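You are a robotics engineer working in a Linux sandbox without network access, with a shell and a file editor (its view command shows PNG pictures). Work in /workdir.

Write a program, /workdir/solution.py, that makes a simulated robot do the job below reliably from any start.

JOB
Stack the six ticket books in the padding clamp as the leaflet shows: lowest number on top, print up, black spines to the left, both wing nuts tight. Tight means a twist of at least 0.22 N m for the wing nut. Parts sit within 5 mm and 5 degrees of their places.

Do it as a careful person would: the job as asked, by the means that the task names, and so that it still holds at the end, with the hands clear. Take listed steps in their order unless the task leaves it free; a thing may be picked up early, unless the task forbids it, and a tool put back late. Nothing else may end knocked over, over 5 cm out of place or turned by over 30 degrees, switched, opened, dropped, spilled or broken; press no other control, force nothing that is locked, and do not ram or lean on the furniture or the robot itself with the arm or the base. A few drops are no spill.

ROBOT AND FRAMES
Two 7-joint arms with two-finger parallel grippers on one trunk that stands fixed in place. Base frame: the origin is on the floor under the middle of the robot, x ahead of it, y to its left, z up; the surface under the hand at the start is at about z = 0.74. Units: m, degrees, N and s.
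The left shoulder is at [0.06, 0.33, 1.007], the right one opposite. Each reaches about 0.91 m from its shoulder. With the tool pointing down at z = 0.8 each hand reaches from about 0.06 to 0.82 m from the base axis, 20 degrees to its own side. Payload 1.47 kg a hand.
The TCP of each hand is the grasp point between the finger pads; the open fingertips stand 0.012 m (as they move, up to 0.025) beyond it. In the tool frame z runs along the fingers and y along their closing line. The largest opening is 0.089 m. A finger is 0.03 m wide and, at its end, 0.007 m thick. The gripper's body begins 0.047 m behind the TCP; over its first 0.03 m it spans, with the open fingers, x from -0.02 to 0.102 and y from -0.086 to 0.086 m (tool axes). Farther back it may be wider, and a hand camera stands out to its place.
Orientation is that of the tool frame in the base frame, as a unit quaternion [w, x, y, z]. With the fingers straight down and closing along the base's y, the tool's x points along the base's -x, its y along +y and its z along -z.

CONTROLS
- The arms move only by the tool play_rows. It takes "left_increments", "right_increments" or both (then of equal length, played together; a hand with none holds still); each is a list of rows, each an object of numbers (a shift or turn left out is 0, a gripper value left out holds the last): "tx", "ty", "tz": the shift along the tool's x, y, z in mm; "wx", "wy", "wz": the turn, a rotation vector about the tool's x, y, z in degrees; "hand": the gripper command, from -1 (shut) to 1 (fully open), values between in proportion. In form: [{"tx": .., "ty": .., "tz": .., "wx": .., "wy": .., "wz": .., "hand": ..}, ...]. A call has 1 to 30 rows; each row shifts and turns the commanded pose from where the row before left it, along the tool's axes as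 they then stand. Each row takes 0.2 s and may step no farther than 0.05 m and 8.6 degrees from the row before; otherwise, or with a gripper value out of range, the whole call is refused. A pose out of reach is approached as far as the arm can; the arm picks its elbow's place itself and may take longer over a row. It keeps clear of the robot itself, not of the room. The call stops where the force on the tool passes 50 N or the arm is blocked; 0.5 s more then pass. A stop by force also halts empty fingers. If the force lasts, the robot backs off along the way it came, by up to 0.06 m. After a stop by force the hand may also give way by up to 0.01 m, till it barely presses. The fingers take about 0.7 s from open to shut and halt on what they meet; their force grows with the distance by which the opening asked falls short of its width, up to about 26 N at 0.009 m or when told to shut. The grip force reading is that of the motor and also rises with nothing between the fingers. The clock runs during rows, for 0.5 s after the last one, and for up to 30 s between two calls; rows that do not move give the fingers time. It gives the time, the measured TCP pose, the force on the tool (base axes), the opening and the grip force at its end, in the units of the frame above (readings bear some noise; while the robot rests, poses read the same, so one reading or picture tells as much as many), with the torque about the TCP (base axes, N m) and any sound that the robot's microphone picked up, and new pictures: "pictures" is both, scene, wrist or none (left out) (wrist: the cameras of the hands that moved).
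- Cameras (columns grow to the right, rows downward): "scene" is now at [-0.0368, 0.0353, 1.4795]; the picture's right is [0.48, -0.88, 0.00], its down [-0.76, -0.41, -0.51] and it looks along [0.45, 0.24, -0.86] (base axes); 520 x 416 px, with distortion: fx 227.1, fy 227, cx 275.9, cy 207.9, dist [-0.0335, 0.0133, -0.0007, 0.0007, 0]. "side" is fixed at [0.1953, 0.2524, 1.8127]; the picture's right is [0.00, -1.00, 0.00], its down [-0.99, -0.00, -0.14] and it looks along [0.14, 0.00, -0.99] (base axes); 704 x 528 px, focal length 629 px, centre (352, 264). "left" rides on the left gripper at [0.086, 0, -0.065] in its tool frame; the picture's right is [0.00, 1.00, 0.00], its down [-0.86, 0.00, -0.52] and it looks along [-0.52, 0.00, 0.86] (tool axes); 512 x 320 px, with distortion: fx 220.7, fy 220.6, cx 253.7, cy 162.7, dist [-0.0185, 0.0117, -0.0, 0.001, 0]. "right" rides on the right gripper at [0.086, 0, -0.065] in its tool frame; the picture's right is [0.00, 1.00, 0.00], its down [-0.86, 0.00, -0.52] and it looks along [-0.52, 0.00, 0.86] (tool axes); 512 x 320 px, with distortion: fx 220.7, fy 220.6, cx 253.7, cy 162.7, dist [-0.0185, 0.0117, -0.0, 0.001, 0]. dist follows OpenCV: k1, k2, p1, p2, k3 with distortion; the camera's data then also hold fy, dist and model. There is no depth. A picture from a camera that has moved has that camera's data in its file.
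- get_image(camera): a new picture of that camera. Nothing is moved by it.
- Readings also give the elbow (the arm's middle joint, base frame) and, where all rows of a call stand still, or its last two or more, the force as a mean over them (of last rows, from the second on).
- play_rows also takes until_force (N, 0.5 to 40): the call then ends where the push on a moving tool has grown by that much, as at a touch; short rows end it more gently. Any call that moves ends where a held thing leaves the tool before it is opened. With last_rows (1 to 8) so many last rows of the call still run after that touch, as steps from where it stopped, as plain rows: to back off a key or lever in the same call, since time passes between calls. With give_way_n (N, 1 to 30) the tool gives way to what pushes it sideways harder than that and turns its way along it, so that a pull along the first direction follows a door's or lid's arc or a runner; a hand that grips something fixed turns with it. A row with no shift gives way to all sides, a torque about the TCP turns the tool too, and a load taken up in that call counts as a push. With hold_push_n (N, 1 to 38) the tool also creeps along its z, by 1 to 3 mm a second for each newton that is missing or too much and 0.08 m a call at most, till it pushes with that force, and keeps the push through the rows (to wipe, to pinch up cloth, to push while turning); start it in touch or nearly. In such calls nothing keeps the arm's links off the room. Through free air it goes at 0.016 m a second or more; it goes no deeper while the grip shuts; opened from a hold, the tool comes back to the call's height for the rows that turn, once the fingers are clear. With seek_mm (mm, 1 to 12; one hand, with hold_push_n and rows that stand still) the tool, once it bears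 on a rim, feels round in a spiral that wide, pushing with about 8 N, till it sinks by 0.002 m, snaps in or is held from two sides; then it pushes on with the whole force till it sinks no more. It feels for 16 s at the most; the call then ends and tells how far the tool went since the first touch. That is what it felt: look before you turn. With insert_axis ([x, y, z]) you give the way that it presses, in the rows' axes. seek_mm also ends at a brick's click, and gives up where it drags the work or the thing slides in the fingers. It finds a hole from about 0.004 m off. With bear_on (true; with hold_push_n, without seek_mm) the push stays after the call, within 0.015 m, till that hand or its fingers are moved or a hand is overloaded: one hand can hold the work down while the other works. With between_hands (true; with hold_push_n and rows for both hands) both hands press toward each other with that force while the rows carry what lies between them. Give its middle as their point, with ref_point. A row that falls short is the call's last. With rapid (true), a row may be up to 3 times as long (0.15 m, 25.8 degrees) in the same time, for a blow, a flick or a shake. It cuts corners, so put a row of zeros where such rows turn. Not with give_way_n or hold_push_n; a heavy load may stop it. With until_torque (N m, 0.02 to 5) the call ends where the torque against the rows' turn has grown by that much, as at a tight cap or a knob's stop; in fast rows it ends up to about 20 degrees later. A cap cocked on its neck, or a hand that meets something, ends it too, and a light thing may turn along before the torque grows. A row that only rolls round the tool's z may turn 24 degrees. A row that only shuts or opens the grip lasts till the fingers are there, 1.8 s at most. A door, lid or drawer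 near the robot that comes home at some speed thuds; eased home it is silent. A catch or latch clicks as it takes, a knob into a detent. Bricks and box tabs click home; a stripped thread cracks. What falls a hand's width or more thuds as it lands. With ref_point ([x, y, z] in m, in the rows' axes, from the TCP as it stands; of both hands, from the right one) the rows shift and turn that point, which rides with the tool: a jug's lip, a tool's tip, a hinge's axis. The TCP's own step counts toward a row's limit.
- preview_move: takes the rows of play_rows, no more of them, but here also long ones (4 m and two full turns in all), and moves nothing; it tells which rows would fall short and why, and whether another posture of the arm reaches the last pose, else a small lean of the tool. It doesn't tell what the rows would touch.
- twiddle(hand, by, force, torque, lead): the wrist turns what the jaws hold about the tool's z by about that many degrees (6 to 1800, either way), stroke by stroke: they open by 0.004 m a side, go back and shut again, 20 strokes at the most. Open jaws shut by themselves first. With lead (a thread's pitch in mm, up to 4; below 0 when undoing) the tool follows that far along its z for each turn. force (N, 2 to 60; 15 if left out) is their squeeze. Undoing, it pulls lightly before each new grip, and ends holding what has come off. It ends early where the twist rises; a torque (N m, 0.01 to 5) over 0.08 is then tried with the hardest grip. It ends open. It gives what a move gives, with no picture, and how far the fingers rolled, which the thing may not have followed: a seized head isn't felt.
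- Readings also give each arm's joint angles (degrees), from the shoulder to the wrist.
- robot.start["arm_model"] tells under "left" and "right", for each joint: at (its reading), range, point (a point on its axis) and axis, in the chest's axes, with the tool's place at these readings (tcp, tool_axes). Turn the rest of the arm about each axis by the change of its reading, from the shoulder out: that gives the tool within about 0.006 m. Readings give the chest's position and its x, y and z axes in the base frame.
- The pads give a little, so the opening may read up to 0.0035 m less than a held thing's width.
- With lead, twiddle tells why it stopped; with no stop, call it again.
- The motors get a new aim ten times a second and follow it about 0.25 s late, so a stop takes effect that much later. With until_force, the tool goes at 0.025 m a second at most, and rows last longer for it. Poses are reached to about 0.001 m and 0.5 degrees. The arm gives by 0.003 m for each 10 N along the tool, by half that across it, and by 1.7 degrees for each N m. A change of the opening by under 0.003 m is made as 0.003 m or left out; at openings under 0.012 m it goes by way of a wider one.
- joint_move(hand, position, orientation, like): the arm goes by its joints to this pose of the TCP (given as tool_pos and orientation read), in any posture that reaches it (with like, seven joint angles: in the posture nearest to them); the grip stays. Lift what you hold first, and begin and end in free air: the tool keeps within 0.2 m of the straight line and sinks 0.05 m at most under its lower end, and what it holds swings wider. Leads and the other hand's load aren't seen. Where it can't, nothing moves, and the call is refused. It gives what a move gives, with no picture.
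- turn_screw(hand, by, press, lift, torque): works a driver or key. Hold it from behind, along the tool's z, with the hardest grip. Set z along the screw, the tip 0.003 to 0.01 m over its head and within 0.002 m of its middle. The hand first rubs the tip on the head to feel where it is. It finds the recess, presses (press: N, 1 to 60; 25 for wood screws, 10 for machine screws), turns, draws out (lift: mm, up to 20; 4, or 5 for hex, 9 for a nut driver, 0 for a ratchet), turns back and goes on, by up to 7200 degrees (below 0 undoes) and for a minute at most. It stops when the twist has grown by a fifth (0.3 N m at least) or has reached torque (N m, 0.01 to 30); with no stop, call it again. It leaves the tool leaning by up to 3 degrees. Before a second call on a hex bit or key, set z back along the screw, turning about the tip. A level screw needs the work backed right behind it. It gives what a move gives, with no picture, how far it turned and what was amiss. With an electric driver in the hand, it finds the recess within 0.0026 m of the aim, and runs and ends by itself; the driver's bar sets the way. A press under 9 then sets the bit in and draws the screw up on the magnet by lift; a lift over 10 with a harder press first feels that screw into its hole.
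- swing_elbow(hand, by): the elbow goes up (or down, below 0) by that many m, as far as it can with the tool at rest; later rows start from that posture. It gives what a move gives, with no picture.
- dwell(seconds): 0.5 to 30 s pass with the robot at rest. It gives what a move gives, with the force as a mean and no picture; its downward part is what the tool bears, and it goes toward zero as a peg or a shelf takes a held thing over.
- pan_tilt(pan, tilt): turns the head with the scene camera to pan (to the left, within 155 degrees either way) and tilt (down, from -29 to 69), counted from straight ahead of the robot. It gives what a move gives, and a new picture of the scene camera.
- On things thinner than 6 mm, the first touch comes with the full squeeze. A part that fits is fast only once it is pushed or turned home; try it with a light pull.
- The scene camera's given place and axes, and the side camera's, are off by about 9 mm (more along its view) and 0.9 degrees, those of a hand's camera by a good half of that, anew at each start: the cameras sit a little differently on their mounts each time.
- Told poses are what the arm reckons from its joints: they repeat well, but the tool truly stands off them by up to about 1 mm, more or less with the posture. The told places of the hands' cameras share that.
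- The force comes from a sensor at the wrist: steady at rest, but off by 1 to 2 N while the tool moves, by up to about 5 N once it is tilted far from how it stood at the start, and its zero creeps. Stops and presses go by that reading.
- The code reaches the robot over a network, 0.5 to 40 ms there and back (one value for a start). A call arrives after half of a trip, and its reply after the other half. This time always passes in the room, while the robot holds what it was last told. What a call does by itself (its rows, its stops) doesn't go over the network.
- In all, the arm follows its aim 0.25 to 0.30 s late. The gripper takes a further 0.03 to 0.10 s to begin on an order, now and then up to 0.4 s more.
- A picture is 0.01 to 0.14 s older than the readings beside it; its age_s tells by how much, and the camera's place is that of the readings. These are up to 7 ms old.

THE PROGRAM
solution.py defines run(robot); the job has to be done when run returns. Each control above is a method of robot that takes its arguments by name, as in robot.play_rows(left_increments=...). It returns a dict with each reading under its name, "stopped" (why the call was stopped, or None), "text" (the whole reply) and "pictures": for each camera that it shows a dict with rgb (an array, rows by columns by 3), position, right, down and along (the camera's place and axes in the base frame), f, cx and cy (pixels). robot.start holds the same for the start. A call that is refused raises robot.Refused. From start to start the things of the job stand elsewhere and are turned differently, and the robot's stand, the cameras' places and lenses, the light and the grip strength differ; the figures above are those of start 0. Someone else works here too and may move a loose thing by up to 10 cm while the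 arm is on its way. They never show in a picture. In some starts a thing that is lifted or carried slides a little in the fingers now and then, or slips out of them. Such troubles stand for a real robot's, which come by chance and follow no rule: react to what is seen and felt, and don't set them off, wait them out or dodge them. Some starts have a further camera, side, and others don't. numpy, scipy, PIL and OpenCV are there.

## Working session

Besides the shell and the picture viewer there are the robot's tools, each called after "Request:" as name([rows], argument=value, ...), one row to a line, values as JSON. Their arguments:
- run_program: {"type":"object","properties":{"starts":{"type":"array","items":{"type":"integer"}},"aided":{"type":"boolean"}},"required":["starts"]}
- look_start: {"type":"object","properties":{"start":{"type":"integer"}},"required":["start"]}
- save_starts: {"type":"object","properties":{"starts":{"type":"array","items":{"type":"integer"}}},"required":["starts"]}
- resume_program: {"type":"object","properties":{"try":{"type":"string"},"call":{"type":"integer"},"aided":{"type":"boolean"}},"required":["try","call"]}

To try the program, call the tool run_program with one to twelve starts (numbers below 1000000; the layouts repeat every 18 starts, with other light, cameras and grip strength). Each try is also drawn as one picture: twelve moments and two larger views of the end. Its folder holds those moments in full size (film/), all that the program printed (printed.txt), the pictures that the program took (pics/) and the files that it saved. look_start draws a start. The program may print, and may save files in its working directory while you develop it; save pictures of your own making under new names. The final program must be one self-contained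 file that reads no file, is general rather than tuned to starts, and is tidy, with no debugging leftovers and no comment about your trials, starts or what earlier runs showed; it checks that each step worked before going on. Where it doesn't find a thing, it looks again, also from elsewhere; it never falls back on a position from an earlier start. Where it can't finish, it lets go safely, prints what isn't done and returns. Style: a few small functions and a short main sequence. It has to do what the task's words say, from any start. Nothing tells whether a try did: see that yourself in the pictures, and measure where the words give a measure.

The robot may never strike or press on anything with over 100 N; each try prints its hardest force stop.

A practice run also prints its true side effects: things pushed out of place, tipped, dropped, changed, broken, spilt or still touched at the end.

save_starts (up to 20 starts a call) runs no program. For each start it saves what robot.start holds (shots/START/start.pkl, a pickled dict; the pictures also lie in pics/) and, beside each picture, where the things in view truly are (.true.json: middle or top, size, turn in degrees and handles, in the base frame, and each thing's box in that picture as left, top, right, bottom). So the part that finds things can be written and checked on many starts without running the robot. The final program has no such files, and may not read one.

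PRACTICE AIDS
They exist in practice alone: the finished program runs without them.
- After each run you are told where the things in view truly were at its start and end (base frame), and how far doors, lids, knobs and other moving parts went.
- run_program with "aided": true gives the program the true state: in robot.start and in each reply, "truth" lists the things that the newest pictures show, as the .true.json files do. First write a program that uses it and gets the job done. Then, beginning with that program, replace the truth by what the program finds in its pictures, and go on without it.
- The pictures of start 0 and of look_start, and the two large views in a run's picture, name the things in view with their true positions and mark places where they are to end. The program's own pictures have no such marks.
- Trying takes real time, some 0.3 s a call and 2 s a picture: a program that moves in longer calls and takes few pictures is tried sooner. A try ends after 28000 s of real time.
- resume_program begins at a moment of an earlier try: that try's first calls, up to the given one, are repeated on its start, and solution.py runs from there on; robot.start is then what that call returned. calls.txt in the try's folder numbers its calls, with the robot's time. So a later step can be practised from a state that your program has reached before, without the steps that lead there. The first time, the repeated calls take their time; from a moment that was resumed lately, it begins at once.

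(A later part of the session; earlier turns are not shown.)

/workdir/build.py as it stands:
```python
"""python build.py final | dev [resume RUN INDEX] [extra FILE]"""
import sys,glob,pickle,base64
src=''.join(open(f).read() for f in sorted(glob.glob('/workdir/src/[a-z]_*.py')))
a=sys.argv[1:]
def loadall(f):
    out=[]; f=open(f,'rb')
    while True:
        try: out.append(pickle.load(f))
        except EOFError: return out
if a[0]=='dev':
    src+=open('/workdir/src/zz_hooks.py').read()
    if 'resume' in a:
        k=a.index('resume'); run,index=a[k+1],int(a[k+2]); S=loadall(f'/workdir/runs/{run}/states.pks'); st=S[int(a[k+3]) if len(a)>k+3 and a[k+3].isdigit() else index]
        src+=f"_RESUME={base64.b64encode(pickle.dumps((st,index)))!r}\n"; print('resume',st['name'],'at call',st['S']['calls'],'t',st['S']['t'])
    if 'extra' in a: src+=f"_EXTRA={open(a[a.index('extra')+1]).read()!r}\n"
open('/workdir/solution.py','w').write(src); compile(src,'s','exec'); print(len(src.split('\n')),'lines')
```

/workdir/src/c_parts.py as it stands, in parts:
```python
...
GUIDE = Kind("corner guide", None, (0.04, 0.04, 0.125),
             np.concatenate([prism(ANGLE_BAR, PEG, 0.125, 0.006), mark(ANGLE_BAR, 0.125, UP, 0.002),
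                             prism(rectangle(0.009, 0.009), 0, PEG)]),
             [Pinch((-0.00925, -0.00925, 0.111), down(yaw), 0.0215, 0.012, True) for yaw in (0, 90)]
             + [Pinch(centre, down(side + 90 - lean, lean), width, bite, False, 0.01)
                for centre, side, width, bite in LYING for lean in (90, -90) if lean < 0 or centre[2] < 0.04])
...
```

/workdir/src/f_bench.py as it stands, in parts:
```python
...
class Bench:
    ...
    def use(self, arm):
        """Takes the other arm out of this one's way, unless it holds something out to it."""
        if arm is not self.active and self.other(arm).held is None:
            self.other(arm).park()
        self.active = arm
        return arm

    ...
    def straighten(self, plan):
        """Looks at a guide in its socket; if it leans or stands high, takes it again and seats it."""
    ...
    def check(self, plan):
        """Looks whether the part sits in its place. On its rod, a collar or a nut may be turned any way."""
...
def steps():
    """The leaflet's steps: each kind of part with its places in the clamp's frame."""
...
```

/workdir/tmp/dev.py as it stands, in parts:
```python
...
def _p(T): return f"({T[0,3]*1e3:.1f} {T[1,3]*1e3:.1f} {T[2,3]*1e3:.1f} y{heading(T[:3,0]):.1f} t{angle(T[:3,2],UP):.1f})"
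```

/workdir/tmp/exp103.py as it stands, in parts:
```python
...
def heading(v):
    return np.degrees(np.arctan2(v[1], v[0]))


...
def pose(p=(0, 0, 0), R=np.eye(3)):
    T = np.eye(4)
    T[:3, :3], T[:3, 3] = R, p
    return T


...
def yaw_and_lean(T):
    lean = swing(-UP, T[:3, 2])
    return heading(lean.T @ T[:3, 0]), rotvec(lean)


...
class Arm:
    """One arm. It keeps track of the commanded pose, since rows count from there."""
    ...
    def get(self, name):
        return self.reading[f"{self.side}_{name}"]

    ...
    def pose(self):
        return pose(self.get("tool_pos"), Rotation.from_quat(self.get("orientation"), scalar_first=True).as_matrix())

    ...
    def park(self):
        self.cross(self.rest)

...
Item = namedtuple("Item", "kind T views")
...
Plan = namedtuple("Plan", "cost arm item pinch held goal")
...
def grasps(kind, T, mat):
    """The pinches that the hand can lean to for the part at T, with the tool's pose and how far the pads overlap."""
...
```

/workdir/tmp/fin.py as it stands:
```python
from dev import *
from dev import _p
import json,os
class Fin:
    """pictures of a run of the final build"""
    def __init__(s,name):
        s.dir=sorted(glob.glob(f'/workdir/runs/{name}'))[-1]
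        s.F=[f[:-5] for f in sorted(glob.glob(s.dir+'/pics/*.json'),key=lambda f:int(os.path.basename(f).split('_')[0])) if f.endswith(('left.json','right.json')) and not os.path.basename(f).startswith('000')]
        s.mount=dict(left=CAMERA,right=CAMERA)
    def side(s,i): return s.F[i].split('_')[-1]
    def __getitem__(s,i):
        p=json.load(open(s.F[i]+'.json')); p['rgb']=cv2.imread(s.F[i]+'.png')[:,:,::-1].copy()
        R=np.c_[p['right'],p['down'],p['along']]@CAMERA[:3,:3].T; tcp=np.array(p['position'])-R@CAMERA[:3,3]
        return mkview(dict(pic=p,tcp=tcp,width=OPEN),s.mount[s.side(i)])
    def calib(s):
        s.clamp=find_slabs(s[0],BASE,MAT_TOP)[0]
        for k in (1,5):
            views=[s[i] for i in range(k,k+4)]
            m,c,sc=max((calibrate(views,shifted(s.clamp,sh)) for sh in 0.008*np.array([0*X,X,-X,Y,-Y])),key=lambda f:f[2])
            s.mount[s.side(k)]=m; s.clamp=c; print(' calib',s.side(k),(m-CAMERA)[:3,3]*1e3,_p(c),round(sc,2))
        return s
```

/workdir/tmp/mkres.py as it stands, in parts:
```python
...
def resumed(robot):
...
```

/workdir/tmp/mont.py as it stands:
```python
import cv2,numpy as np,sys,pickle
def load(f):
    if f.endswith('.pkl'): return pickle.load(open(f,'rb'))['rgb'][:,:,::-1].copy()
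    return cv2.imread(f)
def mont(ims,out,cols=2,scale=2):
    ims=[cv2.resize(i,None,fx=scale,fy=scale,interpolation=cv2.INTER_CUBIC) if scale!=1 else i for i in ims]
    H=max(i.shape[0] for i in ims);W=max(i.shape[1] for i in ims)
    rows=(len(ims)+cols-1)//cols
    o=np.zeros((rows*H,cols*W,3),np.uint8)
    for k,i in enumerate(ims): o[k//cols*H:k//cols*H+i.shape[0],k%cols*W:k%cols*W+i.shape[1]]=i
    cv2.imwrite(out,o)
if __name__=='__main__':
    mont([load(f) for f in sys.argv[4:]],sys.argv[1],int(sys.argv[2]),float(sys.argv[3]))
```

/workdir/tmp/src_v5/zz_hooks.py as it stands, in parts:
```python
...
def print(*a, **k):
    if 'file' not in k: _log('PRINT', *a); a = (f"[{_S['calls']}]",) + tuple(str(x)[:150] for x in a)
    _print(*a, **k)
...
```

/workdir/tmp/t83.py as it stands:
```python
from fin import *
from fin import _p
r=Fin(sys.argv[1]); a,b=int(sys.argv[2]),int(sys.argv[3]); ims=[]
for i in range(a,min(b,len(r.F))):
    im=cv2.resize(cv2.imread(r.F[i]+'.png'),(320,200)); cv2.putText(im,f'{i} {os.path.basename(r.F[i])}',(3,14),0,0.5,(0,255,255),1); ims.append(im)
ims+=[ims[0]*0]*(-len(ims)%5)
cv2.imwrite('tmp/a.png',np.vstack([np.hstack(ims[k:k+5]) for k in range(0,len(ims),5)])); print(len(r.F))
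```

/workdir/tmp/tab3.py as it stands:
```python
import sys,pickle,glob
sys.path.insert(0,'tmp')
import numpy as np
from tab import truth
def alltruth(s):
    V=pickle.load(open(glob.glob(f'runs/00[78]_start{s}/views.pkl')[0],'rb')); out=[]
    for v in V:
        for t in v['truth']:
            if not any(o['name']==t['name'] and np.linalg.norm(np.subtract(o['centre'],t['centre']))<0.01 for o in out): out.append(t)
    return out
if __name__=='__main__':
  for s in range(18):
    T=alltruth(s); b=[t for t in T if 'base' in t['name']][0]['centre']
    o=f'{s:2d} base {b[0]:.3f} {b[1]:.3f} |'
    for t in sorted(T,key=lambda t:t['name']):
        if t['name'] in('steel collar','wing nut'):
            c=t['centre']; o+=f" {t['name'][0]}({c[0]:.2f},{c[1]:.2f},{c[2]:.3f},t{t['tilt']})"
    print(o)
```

View /workdir/tmp/a.png

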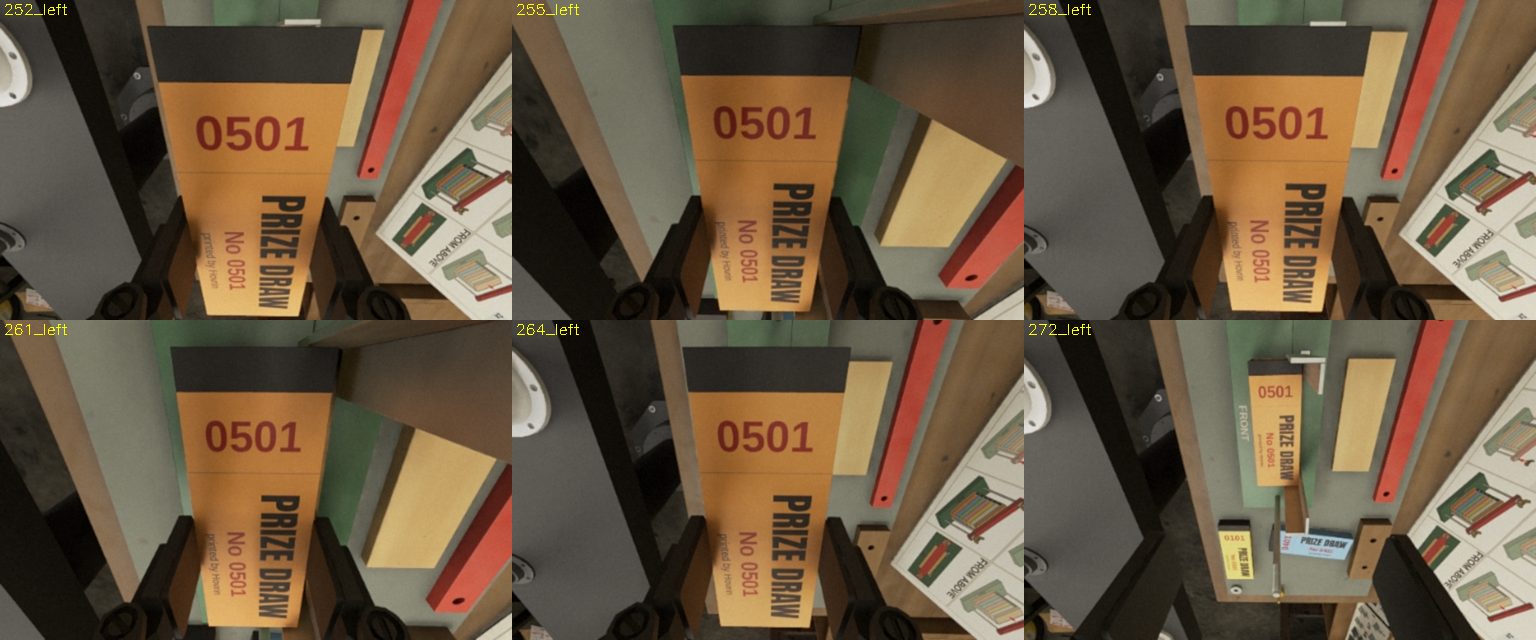

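```bash
cd /workdir && python tmp/t83.py 039_start100 9 32 && cat > tmp/t92.py <<'EOF'
from fin import *
from dev import _p
F=Fin('039_start100').calib()
for i in range(9,32):
    print(i,F.side(i),_p(F[i].tool))
EOF
python tmp/t92.py; grep -n get_image runs/039_start100/calls.txt | sed -n 10,32p | cut -d: -f2 | cut -d' ' -f1 | tr '\n' ' '
```

```text
106
 calib left [ 2.61  3.09 -0.38] (466.7 190.0 752.0 y-0.0 t0.0) 0.86
 calib right [-2.61  2.61 -5.65] (467.0 189.6 752.0 y-0.1 t0.0) 0.81
9 left (339.8 189.6 1149.0 y-0.3 t152.1)
10 left (385.2 188.8 1136.0 y-0.1 t151.8)
11 left (579.2 -16.0 1025.3 y-30.0 t152.0)
12 left (629.8 12.1 1006.0 y-90.2 t151.9)
13 left (506.8 189.9 1019.4 y0.0 t179.9)
14 left (619.2 -0.8 939.7 y-1.2 t179.0)
15 left (485.4 126.4 1063.1 y0.2 t179.9)
16 left (494.6 117.7 984.7 y-0.3 t179.6)
17 left (384.8 189.0 1136.1 y0.2 t151.9)
18 left (579.2 -16.5 1025.3 y-30.1 t152.0)
19 left (630.4 12.4 1005.2 y-89.9 t151.8)
20 left (506.2 189.7 1020.8 y-0.2 t179.8)
21 left (619.3 -70.6 938.5 y-89.4 t179.3)
22 left (484.4 251.5 1064.6 y0.1 t179.5)
23 left (495.1 261.7 983.1 y-0.5 t179.5)
24 left (494.9 261.8 984.2 y-0.0 t179.5)
25 left (384.4 189.6 1136.4 y0.0 t151.9)
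26 left (579.3 -16.2 1024.8 y-30.2 t152.0)
27 left (630.2 12.9 1005.1 y-89.8 t151.8)
28 left (678.1 86.9 959.4 y-30.1 t159.9)
29 left (675.1 53.9 919.9 y29.9 t160.1)
30 left (705.5 108.5 899.6 y-90.0 t160.0)
31 left (585.4 392.1 960.4 y29.9 t159.8)
47 49 51 54 59 61 67 73 75 77 80 85 88 94 101 103 107 109 112 115 118 123 127 
```

View /workdir/tmp/a.png

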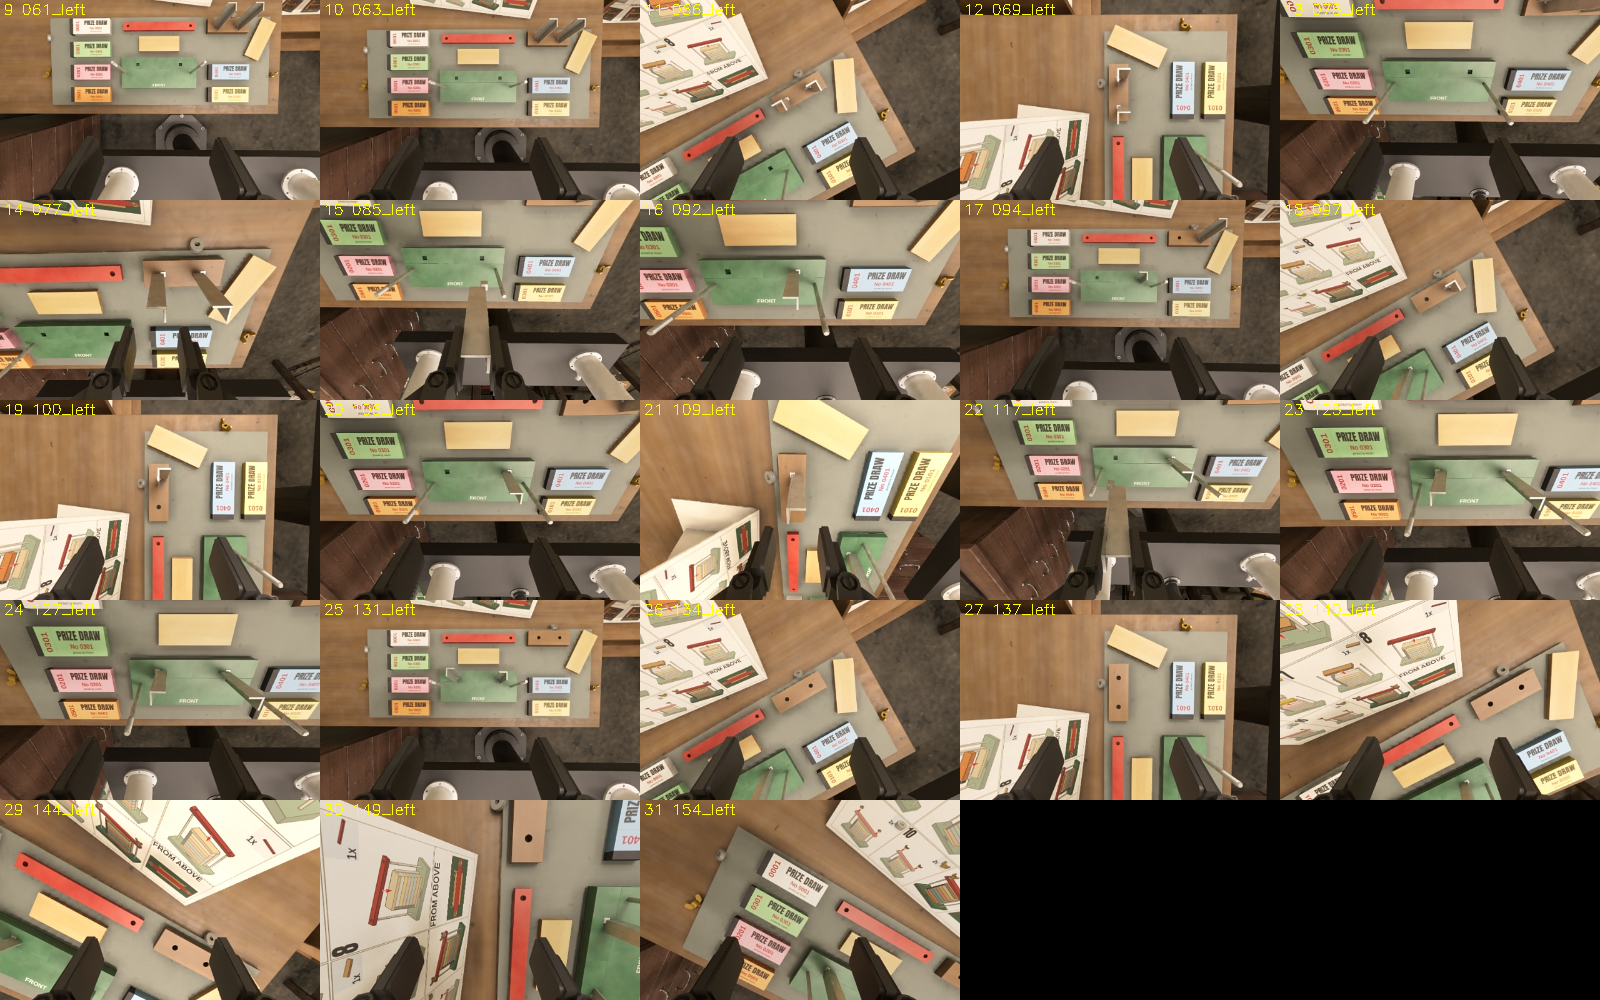

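```bash
cd /workdir && cat > tmp/b100.py <<'EOF'
_feel = Arm.feel
def feel(self, T, force=3, step=0.002):
    f0 = self.get("wrist_force")
    left = _feel(self, T, force, step)
    print("  feel", T[:3, 3].round(4), "yaw", round(yaw_and_lean(T)[0]), yaw_and_lean(T)[1].round(1), "left", round(left * 1000, 1), f0, self.get("wrist_force"), self.get("torque"), self.opening, self.reading["stopped"])
    return left
Arm.feel = feel
_fs = find_standing
def find_standing(views, poses):
    T, score = _fs(views, poses)
    print("standing", T[:3, 3].round(4), T[:3, 2].round(3), round(heading(T[:3, 0]), 1), round(score, 2))
    return T, score

def run(robot):
    bench = resumed(robot)
    arm = bench.use(bench.arms[0])
    goal = next(steps())[1][0]
    T = bench.clamp @ goal
    pinch, tool, hold = next(grasps(GUIDE, T, bench.mat))
    plan = Plan(0, arm, Item(GUIDE, T, []), pinch, inv(tool) @ T, goal)
    print(T[:3, 3], tool[:3, 3], arm.pose[:3, 3])
    bench.straighten(plan)
    bench.check(plan)
    bench.active.park()
EOF
python tmp/mkres.py 039_start100 tmp/b100.py
```

```text
1265 lines
 calib left [ 2.61  3.09 -0.38] (466.7 190.0 752.0 y-0.0 t0.0) 0.86
 calib right [-2.61  2.61 -5.65] (467.0 189.6 752.0 y-0.1 t0.0) 0.81
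(511.4 188.8 740.0 y0.0 t0.0) 0.8477674908874155
```

Request:
resume_program(try="039_start100", call=99)

```text
start 100: the program ran to its end; ended at 204 s after 17 calls; force stops 0; side effects: none; picture: runs/046_start100/film.png
truly, at the start (base frame, m): corner guide middle [0.623, -0.002, 0.819], turned -90.0 degrees; corner guide middle [0.623, -0.072, 0.819], turned -90.0 degrees; orange ticket book middle [0.394, 0.43, 0.76], turned -90.0 degrees; blue ticket book middle [0.472, -0.05, 0.76], turned -90.0 degrees; green ticket book middle [0.551, 0.43, 0.76], turned -90.0 degrees; pink ticket book middle [0.472, 0.43, 0.76], turned -90.0 degrees; yellow ticket book middle [0.394, -0.05, 0.76], turned -90.0 degrees; white ticket book middle [0.63, 0.43, 0.76], turned -90.0 degrees; pressing board middle [0.585, -0.158, 0.758], turned 155.0 degrees; pressing board middle [0.57, 0.19, 0.758], turned -90.0 degrees; top bar middle [0.631, 0.19, 0.758], turned -90.0 degrees; steel collar middle [0.598, 0.588, 0.751], turned -115.0 degrees; steel collar middle [0.675, -0.068, 0.751], turned 21.0 degrees; wing nut middle [0.473, 0.597, 0.749], turned 163.0 degrees; wing nut middle [0.465, -0.213, 0.753], turned 119.0 degrees; padding clamp base middle [0.467, 0.19, 0.839], turned -90.0 degrees
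truly, at the end (base frame, m): corner guide middle [0.487, 0.125, 0.823], turned -90.0 degrees; corner guide middle [0.488, 0.255, 0.823], turned 0.0 degrees; orange ticket book middle [0.394, 0.43, 0.76], turned -90.0 degrees; blue ticket book middle [0.472, -0.05, 0.76], turned -90.0 degrees; green ticket book middle [0.551, 0.43, 0.76], turned -90.0 degrees; pink ticket book middle [0.472, 0.43, 0.76], turned -90.0 degrees; yellow ticket book middle [0.394, -0.05, 0.76], turned -90.0 degrees; white ticket book middle [0.63, 0.43, 0.76], turned -90.0 degrees; pressing board middle [0.585, -0.158, 0.758], turned 155.0 degrees; pressing board middle [0.57, 0.19, 0.758], turned -90.0 degrees; top bar middle [0.631, 0.19, 0.758], turned -90.0 degrees; steel collar middle [0.598, 0.588, 0.751], turned -115.0 degrees; steel collar middle [0.675, -0.068, 0.751], turned 21.0 degrees; wing nut middle [0.473, 0.597, 0.749], turned 163.0 degrees; wing nut middle [0.465, -0.213, 0.753], turned 120.0 degrees
[0.49513333 0.26202174 0.76100127] [0.48586873 0.25278623 0.88417341] [0.4942 0.2528 0.8847]
standing [0.4942 0.2616 0.7607] [0.065 0.066 0.996] -0.4 0.72
  feel [0.4924 0.2605 0.8839] yaw 0 [-3.9  3.6  0. ] left -0.5 [-0.3, -0.4, 0.3] [0.3, -0.3, 0.3] [0.06, 0.01, -0.02] 0.038 None
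  feel [0.486  0.2525 0.8836] yaw 0 [-0.2  0.   0. ] left -0.1 [-0.8, -0.1, 0.7] [-1.0, 0.3, 0.3] [0.01, 0.1, -0.02] 0.0217 None
standing [0.495  0.262  0.7609] [-0.002 -0.003  1.   ] 0.1 0.77
```

```bash
cd /workdir && python build.py final && cp solution.py tmp/final_v7.py && tail -18 solution.py && awk 'length>135' solution.py | wc -l && python -m pyflakes solution.py 2>&1 | head
```

```text
1265 lines
        level += kind.size[2]
    yield COLLAR, [pose([0, y, level]) for y in (ROD_Y, -ROD_Y)]
    yield NUT, [pose([0, y, ROD_TOP - 0.005]) for y in (ROD_Y, -ROD_Y)]


def run(robot):
    bench, left = Bench(robot), list(steps())
    try:
        bench.survey()
        while left:
            bench.install(*left[0])
            left.pop(0)
        bench.tighten([pose([0, y, SEAT]) for y in (ROD_Y, -ROD_Y)])
        print("The books are stacked in the clamp and both wing nuts are tight.")
    except Exception as trouble:
        print(f"Stopped: {trouble}. Not done: {', '.join([step[0].name for step in left] + ['tightening the nuts'])}.")
        bench.let_go()
    bench.active.park()
1
python3.13: No module named pyflakes
```

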